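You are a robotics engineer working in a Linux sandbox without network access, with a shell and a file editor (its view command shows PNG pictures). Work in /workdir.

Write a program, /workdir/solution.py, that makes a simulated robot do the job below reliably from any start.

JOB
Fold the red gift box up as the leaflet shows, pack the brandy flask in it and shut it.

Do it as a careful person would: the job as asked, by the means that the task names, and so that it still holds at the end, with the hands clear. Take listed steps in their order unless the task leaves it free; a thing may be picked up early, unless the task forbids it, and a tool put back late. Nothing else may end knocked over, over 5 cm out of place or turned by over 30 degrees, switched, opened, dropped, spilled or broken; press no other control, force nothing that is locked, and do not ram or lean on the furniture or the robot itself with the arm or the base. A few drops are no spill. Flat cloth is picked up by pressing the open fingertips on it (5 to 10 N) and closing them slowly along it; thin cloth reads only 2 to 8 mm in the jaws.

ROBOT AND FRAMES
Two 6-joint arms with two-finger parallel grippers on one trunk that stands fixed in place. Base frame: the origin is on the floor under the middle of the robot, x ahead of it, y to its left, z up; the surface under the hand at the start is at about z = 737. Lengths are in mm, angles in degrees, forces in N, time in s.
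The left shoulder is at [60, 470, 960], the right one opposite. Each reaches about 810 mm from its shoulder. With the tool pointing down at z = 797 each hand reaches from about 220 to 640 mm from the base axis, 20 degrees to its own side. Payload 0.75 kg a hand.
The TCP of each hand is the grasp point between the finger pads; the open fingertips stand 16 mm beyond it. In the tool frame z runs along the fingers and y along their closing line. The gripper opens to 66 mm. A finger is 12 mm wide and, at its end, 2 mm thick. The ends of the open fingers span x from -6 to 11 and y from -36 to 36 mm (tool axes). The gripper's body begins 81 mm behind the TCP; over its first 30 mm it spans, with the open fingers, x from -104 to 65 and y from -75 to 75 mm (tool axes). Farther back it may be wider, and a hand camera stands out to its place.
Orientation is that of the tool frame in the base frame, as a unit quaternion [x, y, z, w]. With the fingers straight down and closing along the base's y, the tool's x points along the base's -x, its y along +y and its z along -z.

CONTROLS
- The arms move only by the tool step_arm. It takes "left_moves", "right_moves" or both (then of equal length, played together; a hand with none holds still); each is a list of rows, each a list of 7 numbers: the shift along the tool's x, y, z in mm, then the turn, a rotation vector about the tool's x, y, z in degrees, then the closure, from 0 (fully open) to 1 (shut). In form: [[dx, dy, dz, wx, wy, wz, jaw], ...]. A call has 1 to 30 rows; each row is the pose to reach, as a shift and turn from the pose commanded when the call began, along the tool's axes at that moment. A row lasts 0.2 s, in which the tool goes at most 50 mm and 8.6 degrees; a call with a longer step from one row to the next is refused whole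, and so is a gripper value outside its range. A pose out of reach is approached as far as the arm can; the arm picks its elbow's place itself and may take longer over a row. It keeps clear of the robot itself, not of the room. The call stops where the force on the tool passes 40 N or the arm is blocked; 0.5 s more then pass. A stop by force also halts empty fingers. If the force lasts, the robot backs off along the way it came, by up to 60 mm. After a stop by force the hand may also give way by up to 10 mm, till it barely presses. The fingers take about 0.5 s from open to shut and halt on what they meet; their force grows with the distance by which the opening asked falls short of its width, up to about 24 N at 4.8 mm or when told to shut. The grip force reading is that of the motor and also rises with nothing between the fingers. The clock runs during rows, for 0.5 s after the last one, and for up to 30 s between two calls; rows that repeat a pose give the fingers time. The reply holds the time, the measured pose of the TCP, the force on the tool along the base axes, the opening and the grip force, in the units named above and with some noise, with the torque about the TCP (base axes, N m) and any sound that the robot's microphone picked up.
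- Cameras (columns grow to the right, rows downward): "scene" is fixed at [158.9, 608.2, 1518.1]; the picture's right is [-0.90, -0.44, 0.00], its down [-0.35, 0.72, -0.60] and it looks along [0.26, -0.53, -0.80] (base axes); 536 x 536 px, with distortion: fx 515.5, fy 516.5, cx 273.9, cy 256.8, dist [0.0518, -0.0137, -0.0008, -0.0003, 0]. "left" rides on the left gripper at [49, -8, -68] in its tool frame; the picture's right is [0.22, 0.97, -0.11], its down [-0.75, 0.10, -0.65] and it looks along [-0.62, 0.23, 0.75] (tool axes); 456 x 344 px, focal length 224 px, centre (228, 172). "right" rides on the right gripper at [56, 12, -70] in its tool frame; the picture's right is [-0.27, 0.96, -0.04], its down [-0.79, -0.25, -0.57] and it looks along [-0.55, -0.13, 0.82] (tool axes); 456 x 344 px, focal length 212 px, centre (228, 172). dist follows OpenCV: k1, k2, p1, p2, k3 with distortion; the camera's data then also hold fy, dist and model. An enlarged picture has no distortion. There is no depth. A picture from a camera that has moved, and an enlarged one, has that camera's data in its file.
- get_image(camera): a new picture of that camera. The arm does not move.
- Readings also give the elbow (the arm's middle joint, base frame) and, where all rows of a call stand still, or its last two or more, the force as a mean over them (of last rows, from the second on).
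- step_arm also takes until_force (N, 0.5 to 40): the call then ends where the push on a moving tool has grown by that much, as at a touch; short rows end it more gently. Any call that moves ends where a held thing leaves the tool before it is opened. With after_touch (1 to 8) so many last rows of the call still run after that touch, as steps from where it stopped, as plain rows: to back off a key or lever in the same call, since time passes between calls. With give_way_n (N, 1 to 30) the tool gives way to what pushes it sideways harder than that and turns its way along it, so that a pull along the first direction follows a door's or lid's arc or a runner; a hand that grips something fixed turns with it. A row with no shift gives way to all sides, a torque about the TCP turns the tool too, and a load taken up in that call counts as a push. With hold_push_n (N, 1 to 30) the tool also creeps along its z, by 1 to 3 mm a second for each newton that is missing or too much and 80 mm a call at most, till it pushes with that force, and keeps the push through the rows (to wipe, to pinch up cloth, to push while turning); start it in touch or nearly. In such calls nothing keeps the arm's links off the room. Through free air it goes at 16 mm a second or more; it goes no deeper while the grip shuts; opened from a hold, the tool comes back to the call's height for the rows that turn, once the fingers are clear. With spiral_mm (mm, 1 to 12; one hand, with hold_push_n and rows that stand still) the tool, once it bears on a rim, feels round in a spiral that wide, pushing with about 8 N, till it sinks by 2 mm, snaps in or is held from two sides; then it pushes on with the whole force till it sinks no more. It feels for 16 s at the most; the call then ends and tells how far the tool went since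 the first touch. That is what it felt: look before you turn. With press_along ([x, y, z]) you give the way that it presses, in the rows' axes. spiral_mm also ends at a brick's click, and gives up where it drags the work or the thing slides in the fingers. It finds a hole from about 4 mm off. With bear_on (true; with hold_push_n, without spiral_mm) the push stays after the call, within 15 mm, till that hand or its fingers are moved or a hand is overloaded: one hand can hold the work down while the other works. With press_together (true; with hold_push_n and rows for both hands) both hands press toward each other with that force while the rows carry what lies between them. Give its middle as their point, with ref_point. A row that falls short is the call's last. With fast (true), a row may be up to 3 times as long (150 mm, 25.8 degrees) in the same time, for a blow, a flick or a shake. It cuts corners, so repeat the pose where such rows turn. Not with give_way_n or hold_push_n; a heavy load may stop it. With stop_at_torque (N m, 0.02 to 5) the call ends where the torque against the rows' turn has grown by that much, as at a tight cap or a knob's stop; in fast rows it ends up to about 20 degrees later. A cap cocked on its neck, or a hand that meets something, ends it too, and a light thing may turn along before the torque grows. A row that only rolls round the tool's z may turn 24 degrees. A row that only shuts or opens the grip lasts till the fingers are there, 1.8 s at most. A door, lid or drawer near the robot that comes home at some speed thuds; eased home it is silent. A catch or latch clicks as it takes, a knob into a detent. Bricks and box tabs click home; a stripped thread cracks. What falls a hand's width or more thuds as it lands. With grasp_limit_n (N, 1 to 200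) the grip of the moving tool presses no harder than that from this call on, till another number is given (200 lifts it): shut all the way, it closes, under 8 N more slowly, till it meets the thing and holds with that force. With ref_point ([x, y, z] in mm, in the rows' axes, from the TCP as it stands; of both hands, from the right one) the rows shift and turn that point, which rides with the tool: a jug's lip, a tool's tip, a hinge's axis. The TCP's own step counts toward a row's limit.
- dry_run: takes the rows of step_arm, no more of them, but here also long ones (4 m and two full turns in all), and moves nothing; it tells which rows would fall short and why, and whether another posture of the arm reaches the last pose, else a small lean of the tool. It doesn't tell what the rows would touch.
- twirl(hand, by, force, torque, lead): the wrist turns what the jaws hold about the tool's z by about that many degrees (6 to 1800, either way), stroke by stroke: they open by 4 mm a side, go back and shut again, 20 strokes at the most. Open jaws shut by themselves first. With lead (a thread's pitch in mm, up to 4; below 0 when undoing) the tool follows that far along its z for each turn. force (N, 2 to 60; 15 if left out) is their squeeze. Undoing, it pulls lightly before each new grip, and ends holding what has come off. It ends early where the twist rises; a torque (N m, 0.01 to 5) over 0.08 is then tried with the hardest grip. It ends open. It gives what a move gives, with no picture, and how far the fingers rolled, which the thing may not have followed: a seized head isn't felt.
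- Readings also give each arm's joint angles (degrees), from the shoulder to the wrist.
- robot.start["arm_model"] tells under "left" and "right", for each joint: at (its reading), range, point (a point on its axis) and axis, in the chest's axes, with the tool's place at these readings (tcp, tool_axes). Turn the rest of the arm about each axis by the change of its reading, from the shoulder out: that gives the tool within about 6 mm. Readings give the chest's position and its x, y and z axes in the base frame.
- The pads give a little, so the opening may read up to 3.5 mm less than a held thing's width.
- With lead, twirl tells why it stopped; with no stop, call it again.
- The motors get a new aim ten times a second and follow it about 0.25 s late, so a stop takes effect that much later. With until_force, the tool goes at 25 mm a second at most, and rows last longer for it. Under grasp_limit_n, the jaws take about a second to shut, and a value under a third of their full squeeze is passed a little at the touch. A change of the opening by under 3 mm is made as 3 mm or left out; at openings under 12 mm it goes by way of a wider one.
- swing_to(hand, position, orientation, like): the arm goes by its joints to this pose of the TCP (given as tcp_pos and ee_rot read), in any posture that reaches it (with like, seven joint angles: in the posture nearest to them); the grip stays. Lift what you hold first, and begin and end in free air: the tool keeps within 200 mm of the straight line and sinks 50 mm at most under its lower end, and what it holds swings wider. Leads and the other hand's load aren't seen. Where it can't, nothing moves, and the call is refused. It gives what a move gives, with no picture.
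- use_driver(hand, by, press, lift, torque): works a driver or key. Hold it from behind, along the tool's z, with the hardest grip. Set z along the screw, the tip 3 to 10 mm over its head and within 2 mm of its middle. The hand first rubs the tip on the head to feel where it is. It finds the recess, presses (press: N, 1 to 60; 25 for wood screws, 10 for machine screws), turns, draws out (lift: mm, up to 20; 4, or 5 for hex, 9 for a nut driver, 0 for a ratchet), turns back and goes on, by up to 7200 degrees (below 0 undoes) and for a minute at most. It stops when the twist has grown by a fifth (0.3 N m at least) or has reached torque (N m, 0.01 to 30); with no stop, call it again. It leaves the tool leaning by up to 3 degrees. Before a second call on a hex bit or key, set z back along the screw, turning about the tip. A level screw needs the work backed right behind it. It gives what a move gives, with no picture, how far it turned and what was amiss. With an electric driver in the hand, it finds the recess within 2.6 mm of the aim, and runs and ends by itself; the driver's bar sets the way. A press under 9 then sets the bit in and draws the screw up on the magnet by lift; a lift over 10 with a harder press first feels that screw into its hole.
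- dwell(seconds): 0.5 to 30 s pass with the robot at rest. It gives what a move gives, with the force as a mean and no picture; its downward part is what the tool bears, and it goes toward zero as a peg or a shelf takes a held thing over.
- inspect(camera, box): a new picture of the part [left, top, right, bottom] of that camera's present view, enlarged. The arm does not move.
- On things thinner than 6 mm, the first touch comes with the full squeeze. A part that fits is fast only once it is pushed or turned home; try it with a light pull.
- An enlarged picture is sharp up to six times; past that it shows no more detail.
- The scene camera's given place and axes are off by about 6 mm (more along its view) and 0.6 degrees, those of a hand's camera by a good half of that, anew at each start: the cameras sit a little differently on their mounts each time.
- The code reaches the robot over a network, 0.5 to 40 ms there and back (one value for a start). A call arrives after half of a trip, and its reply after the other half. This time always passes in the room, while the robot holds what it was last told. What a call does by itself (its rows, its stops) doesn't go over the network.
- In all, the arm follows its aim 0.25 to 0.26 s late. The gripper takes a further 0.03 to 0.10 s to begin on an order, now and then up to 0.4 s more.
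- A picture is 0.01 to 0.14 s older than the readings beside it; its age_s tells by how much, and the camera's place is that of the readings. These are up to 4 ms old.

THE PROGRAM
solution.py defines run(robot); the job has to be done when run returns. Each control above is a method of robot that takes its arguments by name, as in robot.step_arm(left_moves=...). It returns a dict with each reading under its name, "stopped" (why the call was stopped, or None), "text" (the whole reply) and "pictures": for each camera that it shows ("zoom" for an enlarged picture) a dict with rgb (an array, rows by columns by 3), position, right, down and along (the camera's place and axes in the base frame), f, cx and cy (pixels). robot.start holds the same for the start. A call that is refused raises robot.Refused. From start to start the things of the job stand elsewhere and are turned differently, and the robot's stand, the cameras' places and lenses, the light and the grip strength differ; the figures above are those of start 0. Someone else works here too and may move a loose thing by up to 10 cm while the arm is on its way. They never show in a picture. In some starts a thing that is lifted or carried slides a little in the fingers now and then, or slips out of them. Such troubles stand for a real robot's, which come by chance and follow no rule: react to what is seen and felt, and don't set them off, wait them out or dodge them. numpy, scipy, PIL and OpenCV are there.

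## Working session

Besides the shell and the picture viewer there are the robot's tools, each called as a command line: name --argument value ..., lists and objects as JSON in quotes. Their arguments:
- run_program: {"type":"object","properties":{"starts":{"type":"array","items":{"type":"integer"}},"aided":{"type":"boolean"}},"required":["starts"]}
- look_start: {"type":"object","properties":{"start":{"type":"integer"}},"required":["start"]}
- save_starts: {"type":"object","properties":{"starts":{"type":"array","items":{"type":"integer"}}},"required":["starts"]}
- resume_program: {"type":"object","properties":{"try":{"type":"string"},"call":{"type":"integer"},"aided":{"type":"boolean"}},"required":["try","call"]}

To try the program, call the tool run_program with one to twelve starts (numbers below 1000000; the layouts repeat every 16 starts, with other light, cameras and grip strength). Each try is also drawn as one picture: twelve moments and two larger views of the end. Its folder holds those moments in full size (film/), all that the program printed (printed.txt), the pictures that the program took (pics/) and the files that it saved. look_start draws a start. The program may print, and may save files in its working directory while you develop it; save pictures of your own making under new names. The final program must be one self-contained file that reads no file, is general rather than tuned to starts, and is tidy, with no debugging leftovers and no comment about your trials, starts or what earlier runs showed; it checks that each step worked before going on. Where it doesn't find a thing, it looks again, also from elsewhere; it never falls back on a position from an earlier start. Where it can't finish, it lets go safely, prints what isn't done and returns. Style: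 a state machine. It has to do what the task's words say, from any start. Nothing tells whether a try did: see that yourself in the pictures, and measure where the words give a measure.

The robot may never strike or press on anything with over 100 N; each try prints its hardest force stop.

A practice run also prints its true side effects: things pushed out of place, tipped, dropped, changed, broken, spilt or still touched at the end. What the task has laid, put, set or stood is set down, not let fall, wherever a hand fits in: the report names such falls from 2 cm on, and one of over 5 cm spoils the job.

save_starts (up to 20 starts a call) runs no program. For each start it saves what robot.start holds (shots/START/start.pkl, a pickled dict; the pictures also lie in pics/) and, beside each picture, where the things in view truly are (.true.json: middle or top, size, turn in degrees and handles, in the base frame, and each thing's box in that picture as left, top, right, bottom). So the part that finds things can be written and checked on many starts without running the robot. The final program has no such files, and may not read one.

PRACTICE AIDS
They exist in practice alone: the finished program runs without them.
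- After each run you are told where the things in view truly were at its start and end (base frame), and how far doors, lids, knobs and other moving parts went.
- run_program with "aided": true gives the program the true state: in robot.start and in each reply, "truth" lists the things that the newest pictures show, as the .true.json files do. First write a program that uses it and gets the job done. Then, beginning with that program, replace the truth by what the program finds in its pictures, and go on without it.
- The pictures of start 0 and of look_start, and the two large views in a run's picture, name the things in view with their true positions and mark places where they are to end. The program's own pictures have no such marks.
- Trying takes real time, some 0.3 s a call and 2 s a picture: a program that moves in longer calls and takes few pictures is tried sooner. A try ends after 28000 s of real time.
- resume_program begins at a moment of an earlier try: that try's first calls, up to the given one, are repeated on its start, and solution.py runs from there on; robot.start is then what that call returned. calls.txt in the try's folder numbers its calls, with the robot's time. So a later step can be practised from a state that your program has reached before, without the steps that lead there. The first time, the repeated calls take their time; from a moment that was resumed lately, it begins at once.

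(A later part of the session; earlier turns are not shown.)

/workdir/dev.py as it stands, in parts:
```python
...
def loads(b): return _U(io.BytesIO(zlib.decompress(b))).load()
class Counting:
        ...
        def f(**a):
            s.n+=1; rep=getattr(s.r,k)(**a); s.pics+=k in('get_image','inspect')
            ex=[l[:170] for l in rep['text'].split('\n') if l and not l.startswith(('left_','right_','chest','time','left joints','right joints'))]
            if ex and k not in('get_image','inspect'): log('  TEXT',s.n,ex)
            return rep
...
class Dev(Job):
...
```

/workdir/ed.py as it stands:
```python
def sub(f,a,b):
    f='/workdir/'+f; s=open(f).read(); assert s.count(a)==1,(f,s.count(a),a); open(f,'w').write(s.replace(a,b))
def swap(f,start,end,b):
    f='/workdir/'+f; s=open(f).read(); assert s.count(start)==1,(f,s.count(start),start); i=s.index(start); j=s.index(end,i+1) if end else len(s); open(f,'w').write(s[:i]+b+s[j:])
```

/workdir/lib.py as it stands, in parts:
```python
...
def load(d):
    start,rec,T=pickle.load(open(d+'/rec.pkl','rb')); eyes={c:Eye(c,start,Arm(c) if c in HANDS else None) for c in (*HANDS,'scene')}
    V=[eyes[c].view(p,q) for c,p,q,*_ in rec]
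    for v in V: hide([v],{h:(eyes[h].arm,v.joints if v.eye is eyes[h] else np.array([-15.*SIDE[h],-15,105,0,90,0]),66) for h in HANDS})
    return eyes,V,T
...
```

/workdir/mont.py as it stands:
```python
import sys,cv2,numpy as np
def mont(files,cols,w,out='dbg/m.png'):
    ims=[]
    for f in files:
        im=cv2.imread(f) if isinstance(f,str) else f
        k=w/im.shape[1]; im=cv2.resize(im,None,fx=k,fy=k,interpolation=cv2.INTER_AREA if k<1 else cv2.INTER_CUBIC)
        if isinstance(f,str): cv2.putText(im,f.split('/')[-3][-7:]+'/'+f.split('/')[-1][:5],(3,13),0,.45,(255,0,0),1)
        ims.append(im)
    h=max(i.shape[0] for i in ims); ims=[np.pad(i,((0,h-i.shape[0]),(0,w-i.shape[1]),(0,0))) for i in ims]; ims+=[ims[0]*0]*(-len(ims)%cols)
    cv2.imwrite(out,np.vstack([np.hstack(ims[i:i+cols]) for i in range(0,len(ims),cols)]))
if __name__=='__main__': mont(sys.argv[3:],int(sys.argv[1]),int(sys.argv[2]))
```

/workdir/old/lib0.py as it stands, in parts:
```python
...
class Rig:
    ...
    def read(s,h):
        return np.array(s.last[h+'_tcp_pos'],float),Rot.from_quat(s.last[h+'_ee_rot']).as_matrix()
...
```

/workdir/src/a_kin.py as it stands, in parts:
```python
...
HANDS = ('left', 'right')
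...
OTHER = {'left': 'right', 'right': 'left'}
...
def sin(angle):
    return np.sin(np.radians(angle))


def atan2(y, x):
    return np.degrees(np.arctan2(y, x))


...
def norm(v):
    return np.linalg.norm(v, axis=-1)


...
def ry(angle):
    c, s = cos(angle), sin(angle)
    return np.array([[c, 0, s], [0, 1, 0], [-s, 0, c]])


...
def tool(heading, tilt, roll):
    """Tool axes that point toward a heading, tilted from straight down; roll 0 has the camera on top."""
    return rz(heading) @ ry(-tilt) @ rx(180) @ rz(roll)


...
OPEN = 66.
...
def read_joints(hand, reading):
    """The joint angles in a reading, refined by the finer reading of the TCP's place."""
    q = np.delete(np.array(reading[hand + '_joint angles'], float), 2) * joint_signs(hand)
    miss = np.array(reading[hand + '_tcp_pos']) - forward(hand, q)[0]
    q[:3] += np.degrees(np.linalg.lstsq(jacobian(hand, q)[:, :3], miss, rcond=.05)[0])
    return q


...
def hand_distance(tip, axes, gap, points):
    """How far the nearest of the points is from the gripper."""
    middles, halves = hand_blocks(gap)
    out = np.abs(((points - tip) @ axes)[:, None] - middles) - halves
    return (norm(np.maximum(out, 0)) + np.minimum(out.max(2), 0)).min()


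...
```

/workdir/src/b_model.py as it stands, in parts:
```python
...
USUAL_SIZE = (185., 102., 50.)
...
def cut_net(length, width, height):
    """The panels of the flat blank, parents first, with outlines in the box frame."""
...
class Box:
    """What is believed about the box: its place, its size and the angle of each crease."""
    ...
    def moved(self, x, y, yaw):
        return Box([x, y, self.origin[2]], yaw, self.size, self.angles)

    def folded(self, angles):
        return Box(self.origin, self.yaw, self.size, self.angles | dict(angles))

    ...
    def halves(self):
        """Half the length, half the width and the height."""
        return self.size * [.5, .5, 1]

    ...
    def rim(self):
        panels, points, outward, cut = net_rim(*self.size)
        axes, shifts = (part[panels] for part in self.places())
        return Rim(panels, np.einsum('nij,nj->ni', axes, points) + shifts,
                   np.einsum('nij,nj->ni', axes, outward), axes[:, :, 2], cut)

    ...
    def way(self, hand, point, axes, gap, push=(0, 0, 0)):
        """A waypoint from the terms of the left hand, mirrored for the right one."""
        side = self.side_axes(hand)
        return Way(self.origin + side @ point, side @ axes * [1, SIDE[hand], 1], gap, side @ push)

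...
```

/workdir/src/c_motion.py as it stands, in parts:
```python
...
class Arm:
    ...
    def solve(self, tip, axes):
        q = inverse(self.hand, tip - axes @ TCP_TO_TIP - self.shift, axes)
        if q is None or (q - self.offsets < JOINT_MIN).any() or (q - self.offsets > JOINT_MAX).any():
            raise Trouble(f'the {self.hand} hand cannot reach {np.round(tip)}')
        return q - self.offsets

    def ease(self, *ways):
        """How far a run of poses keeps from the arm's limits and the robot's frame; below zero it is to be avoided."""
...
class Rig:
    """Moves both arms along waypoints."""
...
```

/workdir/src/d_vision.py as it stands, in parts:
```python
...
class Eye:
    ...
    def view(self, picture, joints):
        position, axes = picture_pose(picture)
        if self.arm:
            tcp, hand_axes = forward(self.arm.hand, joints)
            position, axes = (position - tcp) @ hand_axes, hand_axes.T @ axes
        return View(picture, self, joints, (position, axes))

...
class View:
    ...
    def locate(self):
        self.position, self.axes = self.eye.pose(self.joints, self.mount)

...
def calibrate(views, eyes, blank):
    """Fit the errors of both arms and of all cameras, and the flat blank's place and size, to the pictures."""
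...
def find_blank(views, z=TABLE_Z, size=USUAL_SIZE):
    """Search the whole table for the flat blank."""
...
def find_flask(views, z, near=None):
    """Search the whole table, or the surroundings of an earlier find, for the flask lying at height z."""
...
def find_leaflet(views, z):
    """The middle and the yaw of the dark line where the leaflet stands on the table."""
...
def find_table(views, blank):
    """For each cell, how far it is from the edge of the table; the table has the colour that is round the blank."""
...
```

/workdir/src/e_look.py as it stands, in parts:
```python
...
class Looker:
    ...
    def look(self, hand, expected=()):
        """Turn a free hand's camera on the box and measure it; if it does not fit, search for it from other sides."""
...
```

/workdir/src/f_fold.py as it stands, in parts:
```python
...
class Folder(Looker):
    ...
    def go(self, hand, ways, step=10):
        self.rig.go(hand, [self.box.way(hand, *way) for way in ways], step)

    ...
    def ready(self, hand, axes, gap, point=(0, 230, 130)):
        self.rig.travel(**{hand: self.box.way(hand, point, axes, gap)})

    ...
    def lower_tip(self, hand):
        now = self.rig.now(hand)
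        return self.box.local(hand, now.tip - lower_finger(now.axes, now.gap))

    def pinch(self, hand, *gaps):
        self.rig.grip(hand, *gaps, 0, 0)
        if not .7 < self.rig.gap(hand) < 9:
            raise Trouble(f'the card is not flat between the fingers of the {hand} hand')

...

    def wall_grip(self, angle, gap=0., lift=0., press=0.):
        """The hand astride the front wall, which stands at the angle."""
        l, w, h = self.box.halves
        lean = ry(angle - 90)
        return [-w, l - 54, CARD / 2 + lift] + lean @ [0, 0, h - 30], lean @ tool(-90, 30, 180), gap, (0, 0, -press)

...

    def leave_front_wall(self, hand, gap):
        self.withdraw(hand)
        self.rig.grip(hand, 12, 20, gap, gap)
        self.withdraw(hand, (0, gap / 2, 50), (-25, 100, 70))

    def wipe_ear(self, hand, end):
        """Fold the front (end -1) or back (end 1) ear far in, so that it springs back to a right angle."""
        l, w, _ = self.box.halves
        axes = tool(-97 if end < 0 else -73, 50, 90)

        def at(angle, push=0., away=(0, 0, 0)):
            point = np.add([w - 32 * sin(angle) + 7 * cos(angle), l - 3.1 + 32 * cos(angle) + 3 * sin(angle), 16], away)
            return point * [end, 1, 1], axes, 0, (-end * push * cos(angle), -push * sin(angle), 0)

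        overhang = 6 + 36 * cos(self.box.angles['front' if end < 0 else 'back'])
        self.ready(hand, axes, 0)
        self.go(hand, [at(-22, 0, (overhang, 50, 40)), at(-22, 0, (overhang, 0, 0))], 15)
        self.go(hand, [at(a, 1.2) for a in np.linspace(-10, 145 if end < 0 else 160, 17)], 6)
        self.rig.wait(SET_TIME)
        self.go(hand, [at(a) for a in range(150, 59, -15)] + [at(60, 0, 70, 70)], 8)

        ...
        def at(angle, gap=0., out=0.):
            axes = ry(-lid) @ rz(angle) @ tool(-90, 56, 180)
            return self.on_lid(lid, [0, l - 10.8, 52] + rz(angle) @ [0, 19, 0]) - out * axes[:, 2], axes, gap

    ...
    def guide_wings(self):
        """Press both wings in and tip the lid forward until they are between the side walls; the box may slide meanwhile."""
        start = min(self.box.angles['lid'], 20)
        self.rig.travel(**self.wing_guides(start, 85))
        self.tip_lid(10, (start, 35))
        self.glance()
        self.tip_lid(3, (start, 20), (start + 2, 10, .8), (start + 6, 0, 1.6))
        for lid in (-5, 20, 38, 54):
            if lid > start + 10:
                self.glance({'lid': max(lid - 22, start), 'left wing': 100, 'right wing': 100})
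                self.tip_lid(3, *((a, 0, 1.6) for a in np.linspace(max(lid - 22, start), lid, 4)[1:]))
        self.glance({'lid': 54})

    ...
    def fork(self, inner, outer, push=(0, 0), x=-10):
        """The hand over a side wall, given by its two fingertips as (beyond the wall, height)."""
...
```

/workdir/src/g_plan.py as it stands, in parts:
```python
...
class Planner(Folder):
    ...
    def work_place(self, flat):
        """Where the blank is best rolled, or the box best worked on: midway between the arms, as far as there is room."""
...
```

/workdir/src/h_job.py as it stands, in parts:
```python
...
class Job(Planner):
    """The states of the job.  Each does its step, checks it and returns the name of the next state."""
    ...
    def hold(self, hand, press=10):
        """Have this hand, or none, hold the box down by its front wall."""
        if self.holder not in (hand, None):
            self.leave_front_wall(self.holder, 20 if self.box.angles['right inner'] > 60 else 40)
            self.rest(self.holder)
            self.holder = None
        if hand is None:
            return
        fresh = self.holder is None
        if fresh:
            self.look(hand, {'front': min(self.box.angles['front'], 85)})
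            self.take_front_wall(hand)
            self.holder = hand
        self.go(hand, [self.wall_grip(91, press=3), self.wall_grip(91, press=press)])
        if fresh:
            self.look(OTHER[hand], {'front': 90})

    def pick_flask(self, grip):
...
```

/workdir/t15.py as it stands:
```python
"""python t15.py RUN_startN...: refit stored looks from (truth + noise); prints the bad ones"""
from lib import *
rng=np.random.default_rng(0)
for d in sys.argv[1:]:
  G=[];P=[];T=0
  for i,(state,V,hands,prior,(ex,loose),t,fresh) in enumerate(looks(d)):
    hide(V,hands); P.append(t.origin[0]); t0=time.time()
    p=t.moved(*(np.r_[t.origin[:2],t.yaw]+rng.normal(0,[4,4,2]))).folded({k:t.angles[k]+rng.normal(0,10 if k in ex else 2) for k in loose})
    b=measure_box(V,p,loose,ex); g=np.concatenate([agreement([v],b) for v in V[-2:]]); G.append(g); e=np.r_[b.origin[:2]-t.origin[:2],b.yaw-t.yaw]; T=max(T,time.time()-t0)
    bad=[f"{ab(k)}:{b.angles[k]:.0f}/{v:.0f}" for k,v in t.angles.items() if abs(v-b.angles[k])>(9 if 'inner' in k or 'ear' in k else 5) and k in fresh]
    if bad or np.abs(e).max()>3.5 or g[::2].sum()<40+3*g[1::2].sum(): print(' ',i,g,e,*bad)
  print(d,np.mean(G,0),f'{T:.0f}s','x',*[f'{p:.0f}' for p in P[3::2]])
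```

```bash
cd /workdir && export PYTHONPATH=. && cat > /tmp/e.py <<'E'
from ed import *
sub('src/f_fold.py',"[at(60, 0, 70, 70)]","[at(60, 0, (0, 70, 70))]")
swap('src/f_fold.py',"    def wall_grip(","    def leave_front_wall",'''    def wall_grip(self, angle, height, press=0.):
        """The hand shut on the front wall, which stands at the angle."""
        l, w, _ = self.box.halves
        lean = ry(angle - 90)
        return [-w, l - 54, 0] + lean @ [0, 0, height], lean @ tool(-90, 30, 180), 0, (0, 0, -press)

    def take_front_wall(self, hand, place):
        """Pinch the front wall, set it upright and draw the box by it to the place."""
        h, angle = self.box.size[2], np.clip(self.box.angles['front'], 85, 90)
        point, axes, _, _ = self.wall_grip(angle, h - 28.5)
        point = point + [-.5 * h * sin(angle - self.box.angles['front']), 0, 0]
        self.ready(hand, axes, OPEN, point + [0, 130, 130])
        self.go(hand, [(point + [0, 30, 70], axes, OPEN), (point + [-8, 0, 35], axes, OPEN), (point, axes, OPEN)], 15)
        self.pinch(hand, 55, 45, 35, 25, 15)
        upright = self.wall_grip(90, self.lower_tip(hand)[2] + 3)
        self.go(hand, [upright], 5)
        self.box = place.folded({'front': 90})
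        self.go(hand, [upright], 6)

''')
sub('src/h_job.py',"""            self.take_front_wall(hand)
            self.holder = hand
        self.go(hand, [self.wall_grip(91, press=3), self.wall_grip(91, press=press)])
        if fresh:
            self.look(OTHER[hand], {'front': 90})
""","""            self.take_front_wall(hand, self.work_place(False))
            self.holder = hand
        height = self.lower_tip(hand)[2] - 2 * fresh
        self.go(hand, [self.wall_grip(91, height, 3), self.wall_grip(91, height, press)])
        if fresh:
            self.look(OTHER[hand])
""")
sub('src/h_job.py',"self.look(hand, {'front': min(self.box.angles['front'], 85)})","self.look(hand, {'front': 50} if 'front' in self.loose else {})")
E
python /tmp/e.py; cat > t10.py <<'E'
"""offline survey on the 066 data"""
from lib import *
for d in sorted(glob.glob('runs/066*')):
    eyes,V,T=load(d); b=T['red gift box']; f=T['brandy flask']; t=time.time(); start=pickle.load(open(d+'/rec.pkl','rb'))[0]
    first=[eyes[c].view(start['pictures'][c],read_joints(c,start) if c in HANDS else None) for c in eyes]
    B=find_blank(V[:1]+first); B,M=calibrate(V[:-2],eyes,B); z=B.origin[2]
    for v in V: v.locate()
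    F=find_flask(V[:-2],z); L=find_leaflet(V[:-2],z); Tb=find_table(V[:-2],B)
    print(d[9:],B.origin-b['centre']+[0,0,1.5],round(B.yaw-b['yaw']-90,1),B.size,'fl',F.origin[:2]-f['centre'][:2],'leaf',L.origin[:2],L.yaw,'edge',5*np.argmax(Tb[:,130]>0),round(time.time()-t),'s',[sum(v.eye is eyes[h] and np.sum(np.abs(m)<1)>40 for v,m in M.items()) for h in HANDS])
    print('   ',*[eyes[h].arm.offsets for h in HANDS])
E
python t10.py | sed 's/np.int64//g' | cut -c1-200; grep -h "^box" runs/071*/log.txt
```

```text
box [382. -27. 740.] -14 [189.  98.  45.] flask (array([ 415., -240.]), -160) leaf [650. 125.] 5 edge 250
box [349. 243. 744.] 18 [178. 111.  55.] flask (array([ 525., -235.]), -20) leaf [670. 195.] -7 edge 215
box [289.  98. 743.] -8 [195. 111.  48.] flask (array([ 390., -248.]), 100) leaf [600. 130.] -7 edge 180
box [355. 177. 737.] -44 [178. 110.  51.] flask (array([ 285., -142.]), -30) leaf [595. 155.] -7 edge 175Traceback (most recent call last):
  File "/workdir/t10.py", line 2, in <module>
    from lib import *
  File "/workdir/lib.py", line 2, in <module>
    for f in sorted(glob.glob('/workdir/src/*.py')): exec(open(f).read())
                                                     ~~~~^^^^^^^^^^^^^^^^
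  File "<string>", line 12, in <module>
ModuleNotFoundError: No module named 'cv2'
```

```bash
cd /workdir && grep -c "upright = " src/f_fold.py; (python t10.py | sed 's/np.int64//g' | cut -c1-200 > /tmp/a.txt &  python t15.py 071_start1 071_start2 071_start4 071_start9 2>&1 | cut -c1-140 > /tmp/b.txt; wait); cat /tmp/a.txt /tmp/b.txt
```

```text
1
start1 [-4.   0.8 -2.3] -0.0 [189.2  98.1  45.3] fl [-2.  0.] leaf [650. 120.] 5 edge 250 5 s [(10), (12)]
    [ 1.   0.  -0.1 -2.9  1.1 -3.5] [-2.3  0.1  0.1  6.6  0.8 -4.9]
start12 [ 0.8 -0.9  0.3] -0.7 [179.9 105.   53.5] fl [-1. -2.] leaf [705. 190.] 2 edge 275 5 s [(11), (8)]
    [ 0.1  0.2 -0.5 -0.9 -0.2 -2.6] [-0.6 -0.1  0.2  1.2  0.4 -2.7]
start2 [ 4.8  4.2 -0.5] -0.5 [177.6 110.3  54.6] fl [6.  6.5] leaf [670. 195.] -7 edge 210 4 s [(12), (6)]
    [-0.5  0.2 -0.1  3.  -1.5 -1.4] [-0.5 -0.2 -0.3  2.3 -1.   0.1]
start6 [-1.5 -0.2  2.4] -0.4 [189.   99.4  46.7] fl [-1.5 -1. ] leaf [670. 320.] 6 edge 295 5 s [(11), (8)]
    [-1.  -0.   0.1  3.   0.   1.4] [ 0.6  0.  -0.4 -1.4  0.8  0.8]
start7 [ 2.4 -1.8 -1.5] -1.0 [184.8  94.1  48.3] fl [-1.5  1. ] leaf [570. 145.] -13 edge 140 5 s [(12), (12)]
    [-0.7 -0.2  0.1  0.1 -2.3 -1.7] [-0.5  0.1 -0.2 -0.   0.9 -1.1]
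start9 [-1.2 -1.  -0.4] 0.2 [177.7 109.6  51.4] fl [-1.  -0.5] leaf [595. 155.] -7 edge 180 5 s [(11), (8)]
    [ 0.5  0.1 -0.1 -1.7  0.8  1.1] [-0.1 -0.2  0.3  0.8 -0.8  2.7]
071_start1 [141.   2. 147.   1.] 3s x 351 352 353 365 368 378 379 387 388
  1 [120   6 135   0] [0. 1. 0.] lfe:-14/0
  10 [137   0  82   0] [3. 1. 0.] rfe:-16/1
  12 [101   5  65   5] [2. 1. 0.] back:51/57 lid:13/8 tuck:8/1 lw:25/0 rfe:-9/1 rw:10/1
071_start2 [120.   2.  82.   1.] 3s x 335 352 364 366 366 382 383 400 402 417
  15 [161   4 133  17] [-2.  1. -1.] lfe:45/89 li:32/49
  18 [142   1 155  17] [-1.  1. -0.] li:102/92
  21 [141   1 163  13] [-2.  0. -1.] li:102/92
071_start4 [136.   3. 120.   5.] 2s x 355 365 365 384 383 388 391 392 392 393
  30 [151  27 229   4] [ 1.  2. -1.] lw:50/58
071_start9 [131.  10. 141.   4.] 3s x 290 285 354 363 383 385 386 406 426 428 430 432 430 428 429 430 429
```

```bash
cd /workdir && awk '/^#270/,/^#320/' runs/071_start4/full.txt | grep -v "look" | cut -c1-150 | sed -n 9,34p; sed -n 300,304p runs/071_start4/calls.txt | cut -c1-200
```

```text
284 take_front_wall+7 [ 5 -1 -0] t0 r -53,43,21 g2 F11
285 hold+13 [ 2 -1 -0] t0 r -55,43,21 g2 F14
290 ready+1 [3 0 1] t0 l -16,195,116 g66 F8 r -54,43,21 g2 F13
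291 raise_side+16 [3 0 1] t0 l -18,188,38 g66 F8 r -54,43,21 g2 F14
292 raise_side+17 lo=63 [3 0 1] t0 l -15,95,59 g66 F13 r -53,43,21 g2 F14
293 raise_side+19 li=20 lo=72 lt=75 [2 0 2] t0 l -17,38,78 g40 F10 r -54,43,21 g2 F13
294 raise_side+19 lo=-0 lt=130 [2 0 2] t0 l -19,83,48 g39 F9 r -54,43,21 g2 F14
295 raise_side+22 [2 0 2] t0 l -19,84,47 g39 F9 r -54,43,21 g2 F11
296 raise_side+23 li=8 lo=21 lt=77 [2 0 2] t0 l -18,172,52 g66 F9 r -54,43,21 g2 F13
297 raise_side+23 lo=43 lt=99 [2 1 2] t0 l -17,115,30 g66 F10 r -54,43,21 g2 F12
298 raise_side+24 lo=86 lt=78 [2 1 2] t0 l -18,83,62 g66 F7 r -54,43,21 g2 F13
299 roll_side+3 [ 4 -1 1] t0 l -14,80,49 g44 F6 r -53,44,21 g2 F13
300 roll_side+4 li=59 lo=89 lt=99 [ 5 -2 -0] t0 l -4,91,18 g36 F15 r -52,44,21 g2 F11
301 latch_side+7 li=63 [ 6 -2 -1] t0 l -3,86,19 g21 F8 r -52,43,21 g2 F12
302 latch_side+8 lt=96 [ 6 -2 -1] t2 l -4,86,21 g21 F7 r -52,43,21 g2 F14
  TEXT 303 ["left hand out of reach, approached as far as the arm can: row 1 (row 1: the arm can't take that pose from this posture; short by 0.0 mm a
303 latch_side+10 li=72 lt=90 [ 6 -2 -0] t1 l -4,87,21 g19 F3 r -52,43,21 g2 F13
  TROUBLE 303 ['<lambda>', 'fold_side', 'latch_side', 'grip'] a move ended early: out of reach
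305 withdraw+4 li=94 lt=76 [ 5 -1 -0] t0 l -6,90,19 g14 F8 r -52,43,21 g2 F11
306 let_go+11 [ 5 -1 -0] t0 l -11,91,16 g30 F4 r -52,43,21 g2 F11
307 let_go+13 [ 5 -1 -0] t0 l -46,101,170 g30 F6 r -52,43,21 g2 F13
310 withdraw+4 lfe=89 li=49 lo=50 [ 5 -1 1] t0 r -52,43,21 g2 F10
311 let_go+11 [ 5 -1 1] t0 r -52,45,16 g18 F6
312 let_go+13 [ 5 -1 1] t0 r -51,90,161 g18 F7
#320 fold the left side
300 752.5 s step_arm
301 756.6 s step_arm
302 758.0 s step_arm
303 759.2 s step_arm
304 759.2 s inspect
```

```bash
cd /workdir && cat > t16.py <<'E'
from lib import *
import os; cw=os.getcwd(); os.chdir('/tmp'); exec(open('/workdir/dev.py').read(),globals()); os.chdir(cw)
def job(d,n):
    j=Dev.__new__(Dev); j.rig=Rig(FakeRobot); _,D,j.rig.arms=loads(open(f'runs/{d}/mark_{n}.pkl','rb').read()); j.__dict__.update(D); return j
if __name__=='__main__':
  j=job('071_start4',320); h=j.box.size[2]; print(j.box.origin,j.box.yaw,[j.rig.arms[k].offsets for k in HANDS])
  for x,y,yaw in ((*j.box.origin[:2],j.box.yaw),(357,15,0),(357,15,-5),(357,15,5)):
    b=j.box.moved(x,y,yaw)
    for hand in HANDS:
        w=b.way(hand,*j.fork((-3.01,h-34),(-3,h-34))); print(round(x),hand,j.rig.arms[hand].solve(w.tip,w.axes))
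E
python t16.py
```

```text
[389.   5. 743.] 0.6549282213353612 [array([-0.,  0.,  0.,  1., -0.,  2.]), array([ 0., -0., -0., -0.,  0.,  3.])]
389 left [-56.  37.  97.  27.  39. -80.]
389 right [ 57.  38.  95. -26.  39.  72.]
357 left [-59.  33. 103.  29.  36. -84.]
357 right [ 61.  36.  97. -27.  40.  78.]
357 left [-58.  33. 104.  28.  34. -78.]
357 right [ 62.  37.  96. -27.  43.  84.]
357 left [-60.  33. 103.  29.  39. -90.]
357 right [ 60.  36.  97. -27.  38.  72.]
```

```bash
cd /workdir && for d in 071_start4 071_start9 067_start1; do echo $d; grep -h "roll_side\|latch_side\|straddle\|click\|press_home" runs/$d/full.txt | cut -c1-125; done
```

```text
071_start4
248 roll_side+3 [6 2 2] t0 l -52,42,25 g2 F11 r -14,79,50 g44 F6
249 roll_side+4 rbe=92 ri=89 rt=54 [6 2 2] t0 l -52,42,25 g2 F10 r -10,82,20 g35 F10
250 latch_side+7 rbe=89 ri=114 [7 3 3] t0 l -51,43,24 g2 F13 r -9,90,19 g15 F15
251 latch_side+8 back=78 rfe=90 ri=122 rt=57 [7 2 2] t0 l -51,43,25 g2 F10 r -9,93,18 g8 F8
252 latch_side+10 ri=112 rt=68 [7 2 2] t0 l -51,43,24 g2 F10 r -10,94,18 g8 F3
253 latch_side+11 back=82 ri=108 rt=73 [ 6 -0 1] t0 l -52,41,25 g2 F10 r -11,95,17 g8 F8
254 latch_side+11 [ 6 -0 1] t0 l -52,41,25 g2 F10 r -11,95,17 g8 F1
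  TEXT 255 ['heard: click']
255 latch_side+10 back=87 ri=98 rt=83 [6 1 1] t0 l -52,42,25 g2 F8 r -10,95,17 g8 F2
256 latch_side+11 ri=95 rt=86 [ 5 -0 1] t0 l -52,41,25 g2 F9 r -11,96,16 g8 F7
257 latch_side+11 [ 5 -0 1] t0 l -52,41,25 g2 F10 r -11,96,16 g8 F2
258 latch_side+14 [ 5 -0 1] t0 l -52,41,25 g2 F9 r -11,95,16 g30 F3
265 press_home+4 [ 1 -0 0] t0 l -56,42,25 g2 F8 r -8,92,66 g40 F14
266 press_home+5 [ 1 -0 0] t0 l -56,42,25 g2 F9 r -7,92,66 g40 F13
267 press_home+5 [ 1 -0 0] t0 l -56,42,25 g2 F7 r -8,92,64 g40 F12
268 press_home+6 [ 1 -0 0] t0 l -55,42,25 g2 F8 r -4,91,57 g40 F24
299 roll_side+3 [ 4 -1 1] t0 l -14,80,49 g44 F6 r -53,44,21 g2 F13
300 roll_side+4 li=59 lo=89 lt=99 [ 5 -2 -0] t0 l -4,91,18 g36 F15 r -52,44,21 g2 F11
301 latch_side+7 li=63 [ 6 -2 -1] t0 l -3,86,19 g21 F8 r -52,43,21 g2 F12
302 latch_side+8 lt=96 [ 6 -2 -1] t2 l -4,86,21 g21 F7 r -52,43,21 g2 F14
303 latch_side+10 li=72 lt=90 [ 6 -2 -0] t1 l -4,87,21 g19 F3 r -52,43,21 g2 F13
  TROUBLE 303 ['<lambda>', 'fold_side', 'latch_side', 'grip'] a move ended early: out of reach
344 roll_side+3 [ 4 -3 -1] t0 l -14,78,49 g44 F5 r -53,45,21 g2 F11
345 roll_side+4 li=77 lt=85 [ 4 -2 -1] t0 l -3,92,18 g35 F14 r -53,44,21 g2 F11
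  TEXT 346 ['heard: click', 'stopped in row 6 (left hand): the held thing left the tool; the commanded pose is now the measur
346 latch_side+7 li=96 [ 4 -3 -1] t0 l -2,91,18 g12 F7 r -53,44,21 g2 F1
347 latch_side+7 [ 5 -4 -1] t0 l -1,89,19 g12 F6 r -52,45,21 g2 F4
348 latch_side+7 [ 5 -4 -1] t0 l -1,89,18 g9 F4 r -52,45,21 g2 F6
349 latch_side+8 [ 4 -3 -1] t1 l -3,89,20 g9 F7 r -53,45,21 g2 F7
350 latch_side+10 li=94 [ 4 -3 0] t0 l -3,89,20 g12 F3 r -53,45,21 g2 F5
  TROUBLE 350 ['<lambda>', 'fold_side', 'latch_side', 'grip'] a move ended early: out of reach
383 straddle_side+5 [1 2 0] t0 l -11,86,61 g43 F10 r -55,41,20 g2 F11
384 straddle_side+6 lo=90 [2 2 0] t0 l 6,80,54 g36 F4 r -54,41,20 g2 F3
  TROUBLE 384 ['<lambda>', 'fold_side', 'straddle_side', 'go'] a move ended early: stopped in row 9 (left hand): the force on
071_start9
325 roll_side+3 [4 0 1] t0 l -53,35,25 g2 F13 r -12,69,54 g44 F6
326 roll_side+4 rbe=90 ri=92 rt=51 [4 0 1] t0 l -53,35,25 g2 F13 r -10,73,24 g35 F10
327 latch_side+7 ri=114 rt=46 [4 1 1] t0 l -53,35,25 g2 F14 r -9,79,23 g20 F16
328 latch_side+8 ri=118 rt=51 [4 0 1] t0 l -53,35,25 g2 F14 r -10,82,22 g14 F7
329 latch_side+10 back=77 rfe=90 ri=123 rt=56 [ 3 -1 0] t0 l -53,35,25 g2 F13 r -15,85,19 g8 F8
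330 latch_side+11 back=80 ri=120 rt=60 [ 3 -1 0] t0 l -53,34,25 g2 F13 r -15,86,18 g8 F6
331 latch_side+11 [ 3 -1 0] t0 l -53,34,25 g2 F14 r -15,86,18 g8 F3
332 latch_side+10 ri=111 rt=69 [ 3 -1 0] t0 l -53,35,25 g2 F14 r -12,85,18 g8 F1
333 latch_side+11 ri=106 rt=74 [ 3 -2 0] t0 l -53,34,25 g2 F14 r -13,86,18 g8 F5
334 latch_side+11 [ 3 -2 0] t0 l -53,34,25 g2 F14 r -13,86,18 g8 F10
335 latch_side+10 back=83 ri=100 rt=80 [ 3 -3 0] t0 l -53,33,25 g2 F11 r -12,87,18 g8 F5
  TEXT 336 ['heard: click']
336 latch_side+11 back=87 ri=98 rt=83 [ 2 -4 -1] t0 l -54,33,25 g2 F13 r -13,88,17 g8 F6
337 latch_side+11 [ 2 -3 -1] t0 l -54,33,25 g2 F12 r -13,88,17 g8 F3
338 latch_side+14 [ 2 -3 -1] t0 l -54,33,25 g2 F11 r -11,86,17 g30 F8
345 press_home+4 [-1 -2 -0] t0 l -57,33,25 g2 F11 r -9,83,70 g40 F13
346 press_home+5 [-1 -2 -0] t0 l -57,33,25 g2 F11 r -9,83,70 g40 F13
347 press_home+5 [-1 -2 1] t0 l -57,33,25 g2 F12 r -7,83,68 g40 F14
348 press_home+5 [ 0 -2 1] t0 l -56,33,25 g2 F12 r -7,83,66 g40 F4
349 press_home+6 [ 0 -2 1] t0 l -56,33,25 g2 F11 r -4,82,59 g40 F25
379 roll_side+3 lt=73 [ 1 -3 -1] t0 l -13,70,53 g44 F6 r -55,33,26 g2 F12
380 roll_side+4 li=59 lt=98 [ 1 -3 -1] t0 l -5,82,20 g36 F13 r -55,33,26 g2 F13
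381 latch_side+7 li=65 lt=96 [ 2 -3 -2] t0 l -5,77,21 g20 F8 r -55,33,26 g2 F13
382 latch_side+8 [ 2 -3 -2] t2 l -5,77,23 g20 F8 r -55,33,26 g2 F16
383 latch_side+10 [ 1 -1 -2] t1 l -7,79,23 g20 F4 r -56,31,27 g2 F12
384 latch_side+11 li=104 lt=76 [-0 -1 -2] t0 l -6,84,20 g9 F13 r -56,31,25 g2 F12
385 latch_side+11 [-0 -1 -2] t0 l -6,84,20 g9 F5 r -56,31,25 g2 F12
  TEXT 386 ['heard: click']
386 latch_side+10 li=95 lt=86 [-0 -0 -2] t1 l -6,85,22 g9 F4 r -56,30,26 g2 F12
387 latch_side+11 li=92 lt=89 [-2 1 -1] t0 l -9,86,19 g8 F9 r -57,30,25 g2 F10
388 latch_side+11 [-2 1 -1] t0 l -9,86,19 g8 F2 r -57,30,25 g2 F10
389 latch_side+14 [-2 1 -1] t0 l -9,86,19 g30 F5 r -57,30,25 g2 F12
396 press_home+4 [-1 1 -0] t0 l -9,82,68 g40 F11 r -56,30,25 g2 F10
397 press_home+5 [-1 1 -0] t0 l -8,82,68 g40 F10 r -56,30,25 g2 F10
398 press_home+5 [-1 1 -0] t0 l -9,82,67 g40 F11 r -56,30,25 g2 F10
399 press_home+5 [-1 1 -0] t0 l -7,83,66 g40 F10 r -56,30,25 g2 F10
400 press_home+6 [-1 1 -0] t0 l -5,82,60 g40 F24 r -55,30,25 g2 F9
067_start1
267 roll_side+3 rfe=95 ri=12 rt=66 [-1 -1 1] t0 l -51,39,17 g2 r -10,77,48 g44
268 roll_side+4 rbe=93 rfe=91 ri=88 rt=59 [-1 -1 1] t0 l -51,39,17 g2 r -11,81,14 g35
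269 latch_side+7 back=80 rbe=90 ri=120 [0 0 1] t0 l -50,40,17 g2 r -8,90,11 g8
270 latch_side+8 [-1 -1 0] t0 l -51,40,17 g2 r -10,91,11 g8
271 latch_side+10 ri=111 rt=69 [-2 -1 0] t0 l -51,40,17 g2 r -12,91,11 g8
272 latch_side+11 ri=107 rt=73 [-2 -2 0] t0 l -51,39,17 g2 r -13,92,10 g8
273 latch_side+11 [-2 -2 0] t0 l -51,39,17 g2 r -13,92,10 g8
274 latch_side+10 back=82 ri=102 rt=78 [-2 -2 0] t0 l -51,39,17 g2 r -12,92,11 g8
  TEXT 275 ['heard: click']
275 latch_side+11 back=87 ri=100 rt=81 [-3 -3 0] t0 l -51,39,17 g2 r -12,93,10 g8
276 latch_side+11 [-3 -3 0] t0 l -51,39,17 g2 r -12,93,10 g8
277 latch_side+12 [-3 -3 0] t0 l -51,39,17 g2 r -11,92,11 g30
285 press_home+4 [0 0 0] t0 l -48,42,17 g2 r -8,89,62 g40
286 press_home+5 [0 0 0] t0 l -48,42,17 g2 r -8,89,62 g40
287 press_home+5 [0 0 0] t0 l -48,42,17 g2 r -8,89,61 g40
288 press_home+6 ri=89 rt=90 [-0 1 0] t0 l -48,42,17 g2 r -9,88,53 g39
320 roll_side+3 lt=71 [ 3 -1 -1] t0 l -13,76,48 g44 r -47,40,16 g2
321 roll_side+4 lbe=89 li=54 lt=99 [ 3 -1 -1] t0 l -11,84,12 g35 r -47,40,16 g2
  TEXT 322 ['heard: click', 'stopped in row 8 (left hand): the held thing left the tool; the commanded pose is now the measur
322 latch_side+7 li=98 lt=81 [ 5 -2 -1] t0 l -9,87,11 g12 r -45,41,16 g2
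323 latch_side+7 [ 5 -3 -1] t0 l -8,86,12 g12 r -45,42,16 g2
324 latch_side+7 [ 5 -3 -1] t0 l -7,87,12 g8 r -44,42,16 g2
325 latch_side+8 lt=84 [ 4 -2 0] t1 l -10,88,14 g8 r -45,42,16 g2
326 latch_side+10 back=90 [ 3 -1 0] t0 l -10,89,14 g8 r -46,42,16 g2
327 latch_side+11 li=94 lt=87 [ 1 -1 0] t0 l -13,90,13 g8 r -48,41,16 g2
328 latch_side+11 [ 1 -1 0] t0 l -12,90,14 g8 r -48,40,16 g2
329 latch_side+10 [ 1 -1 0] t0 l -7,90,19 g8 r -47,41,16 g2
330 latch_side+11 li=91 lt=90 [ 1 -1 0] t0 l -8,90,19 g8 r -48,41,16 g2
331 latch_side+11 [ 1 -1 0] t0 l -7,89,18 g8 r -47,41,16 g2
332 latch_side+12 [ 1 -1 0] t0 l -7,89,19 g30 r -47,41,16 g2
341 press_home+4 [0 0 0] t0 l -9,90,62 g40 r -49,40,16 g2
342 press_home+5 [0 0 0] t0 l -8,89,61 g40 r -49,40,16 g2
343 press_home+5 [0 0 0] t0 l -9,88,60 g40 r -49,40,16 g2
344 press_home+6 li=84 lt=95 [0 0 0] t0 l -8,86,51 g39 r -49,40,16 g2
```

```bash
cd /workdir
grep -h "out of reach" runs/0[3-7]*/{log,full}.txt 2>/dev/null | sort | uniq | cut -c1-330 | head; ls runs/071_start4/pics/*.png | tail -7; python -c "
import cv2
im=cv2.imread('runs/071_start4/sheet.png'); print(im.shape); cv2.imwrite('dbg/m.png',im[320:])"
```

```text
    raise Trouble(f'a move ended early: {reply["stopped"] or "out of reach"}')
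  TEXT 263 ["left hand out of reach, approached as far as the arm can: row 2 (row 2: the arm would meet the robot's body; short by 6.0 mm and 3.0 degrees)"]
  TEXT 293 ["left hand out of reach, approached as far as the arm can: row 3 (row 3: the arm would meet the robot's body; short by 4.0 mm and 2.0 degrees)"]
  TEXT 299 ["left hand out of reach, approached as far as the arm can: row 2 (row 2: the arm would meet the robot's body; short by 5.0 mm and 3.0 degrees)"]
  TEXT 303 ["left hand out of reach, approached as far as the arm can: row 1 (row 1: the arm can't take that pose from this posture; short by 0.0 mm and 6.0 degrees)"]
  TEXT 350 ["left hand out of reach, approached as far as the arm can: row 1 (row 1: the arm can't take that pose from this posture; short by 0.0 mm and 4.0 degrees)"]
  TROUBLE 303 ['<lambda>', 'fold_side', 'latch_side', 'grip'] a move ended early: out of reach
  TROUBLE 350 ['<lambda>', 'fold_side', 'latch_side', 'grip'] a move ended early: out of reach
['File "solution.py", line 904, in shut', 'File "solution.py", line 709, in shut_lid', 'File "solution.py", line 493, in go'] <run_path>.Trouble: a move ended early: out of reach
['File "solution.py", line 937, in shut', 'File "solution.py", line 737, in shut_lid', 'File "solution.py", line 492, in go'] <run_path>.Trouble: a move ended early: out of reach
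runs/071_start4/pics/423_zoom.png
runs/071_start4/pics/432_zoom.png
runs/071_start4/pics/433_zoom.png
runs/071_start4/pics/438_zoom.png
runs/071_start4/pics/450_zoom.png
runs/071_start4/pics/451_zoom.png
runs/071_start4/pics/453_zoom.png
(960, 1600, 3)
```

View /workdir/dbg/m.png

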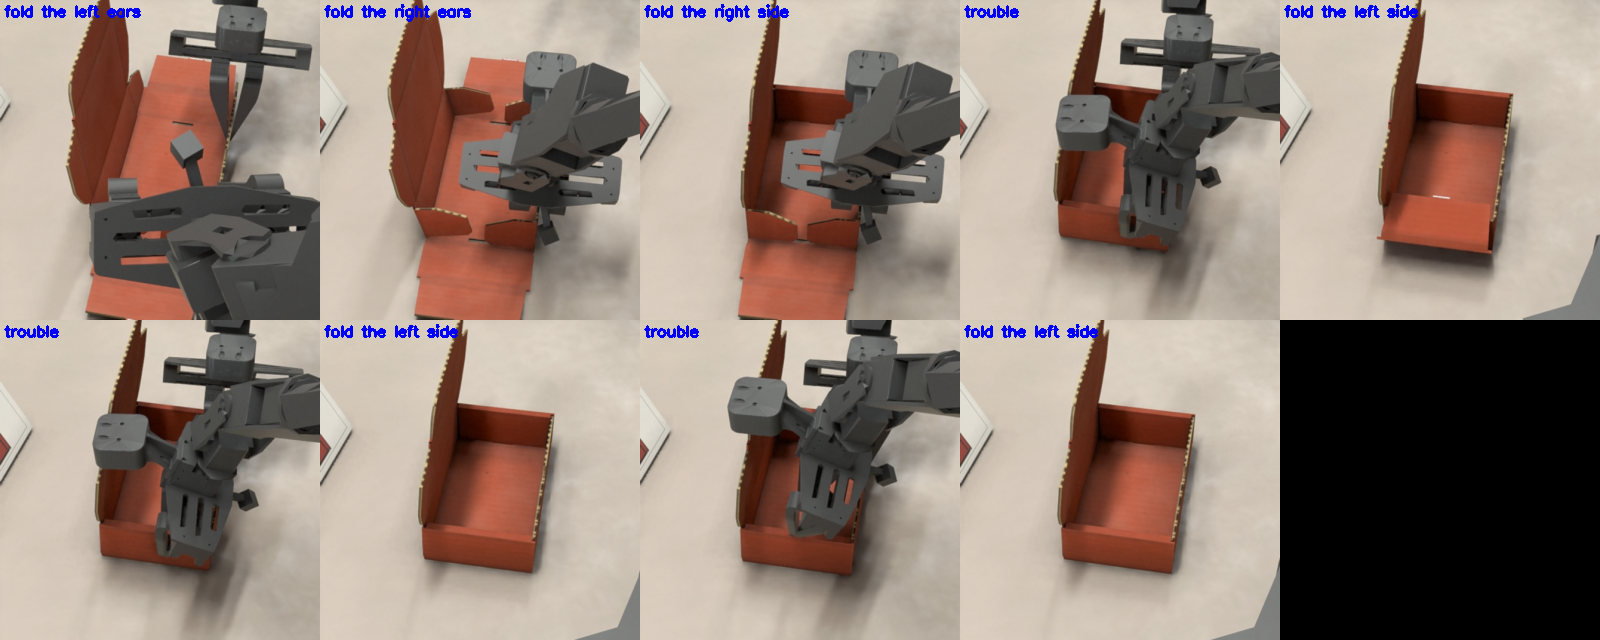

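```bash
cd /workdir && for s in 1 2 4 9; do grep -o " lid=[-0-9]*" runs/071_start$s/full.txt | head -12 | tr -d '\n'; echo; done; cat > t17.py <<'E'
from lib import *
j=Job(FakeRobot); names=list(cut_net(*USUAL_SIZE))
def fork(b,inner,outer,lean,x,k):
    l=b.halves[0]; inner,outer=np.array(inner,float),np.array(outer,float); a,m=outer-inner,(outer+inner)/2; t=atan2(-a[1],a[0])
    return b.way('left',(x,l+m[0],m[1]),ry(-lean+k*t)@tool(-90,t,90),norm(a))
for size in ((194,111,48),(177,111,54),(188,98,45),(193,93,48)):
  b=Box([302+size[1]/2,15,740],0,size,{'front':90,'back':90,'lid':4}); r=b.rim(); l,w,h=b.halves
  P=lambda *n:r.points[np.isin(r.panels,[names.index(k) for k in n])]
  for lean,x,k in ((20,-10,.45),(28,43-w,.6),(26,41-w,.55)):
    W=[fork(b,*a,lean,x,k) for a in (((-49,h+30),(3,h-10)),((-35,h+12),(3,h-10)),((-33,h+2),(5,h-14)),((-33,h-15),(5,h-25)),((-30,h-32),(5,h-34)),((-7,h-34),(1,h-34)))]
    print(size,lean,'lid',[round(hand_distance(*v[:3],P('lid','tuck','left wing'))) for v in W],'front',[round(hand_distance(*v[:3],P('front'))) for v in W[3:]],'ease',round(j.ease('left',*W)))
E
python t17.py
```

```text
 lid=8
 lid=7
 lid=6 lid=-57 lid=-36 lid=-33 lid=-29 lid=-32
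(194, 111, 48) 20 lid [18, 22, 21, 6, -5, -2] front [24, 13, 9] ease 12
(194, 111, 48) 28 lid [24, 27, 24, 8, 14, 19] front [17, 4, 2] ease 6
(194, 111, 48) 26 lid [25, 27, 24, 8, 12, 16] front [17, 4, 2] ease 7
(177, 111, 54) 20 lid [16, 20, 19, 6, -5, -2] front [24, 12, 9] ease 13
(177, 111, 54) 28 lid [22, 24, 24, 8, 14, 19] front [18, 4, 2] ease 7
(177, 111, 54) 26 lid [23, 24, 24, 8, 12, 16] front [17, 4, 2] ease 8
(188, 98, 45) 20 lid [23, 24, 25, 8, -10, -6] front [19, 7, 6] ease 11
(188, 98, 45) 28 lid [24, 26, 26, 10, 3, 7] front [17, 4, 2] ease 6
(188, 98, 45) 26 lid [25, 27, 26, 9, 1, 4] front [17, 4, 2] ease 7
(193, 93, 48) 20 lid [23, 24, 25, 8, -11, -9] front [17, 5, 3] ease 11
(193, 93, 48) 28 lid [23, 25, 26, 10, -2, 2] front [17, 4, 2] ease 6
(193, 93, 48) 26 lid [24, 26, 26, 10, -4, 0] front [17, 4, 2] ease 7
```

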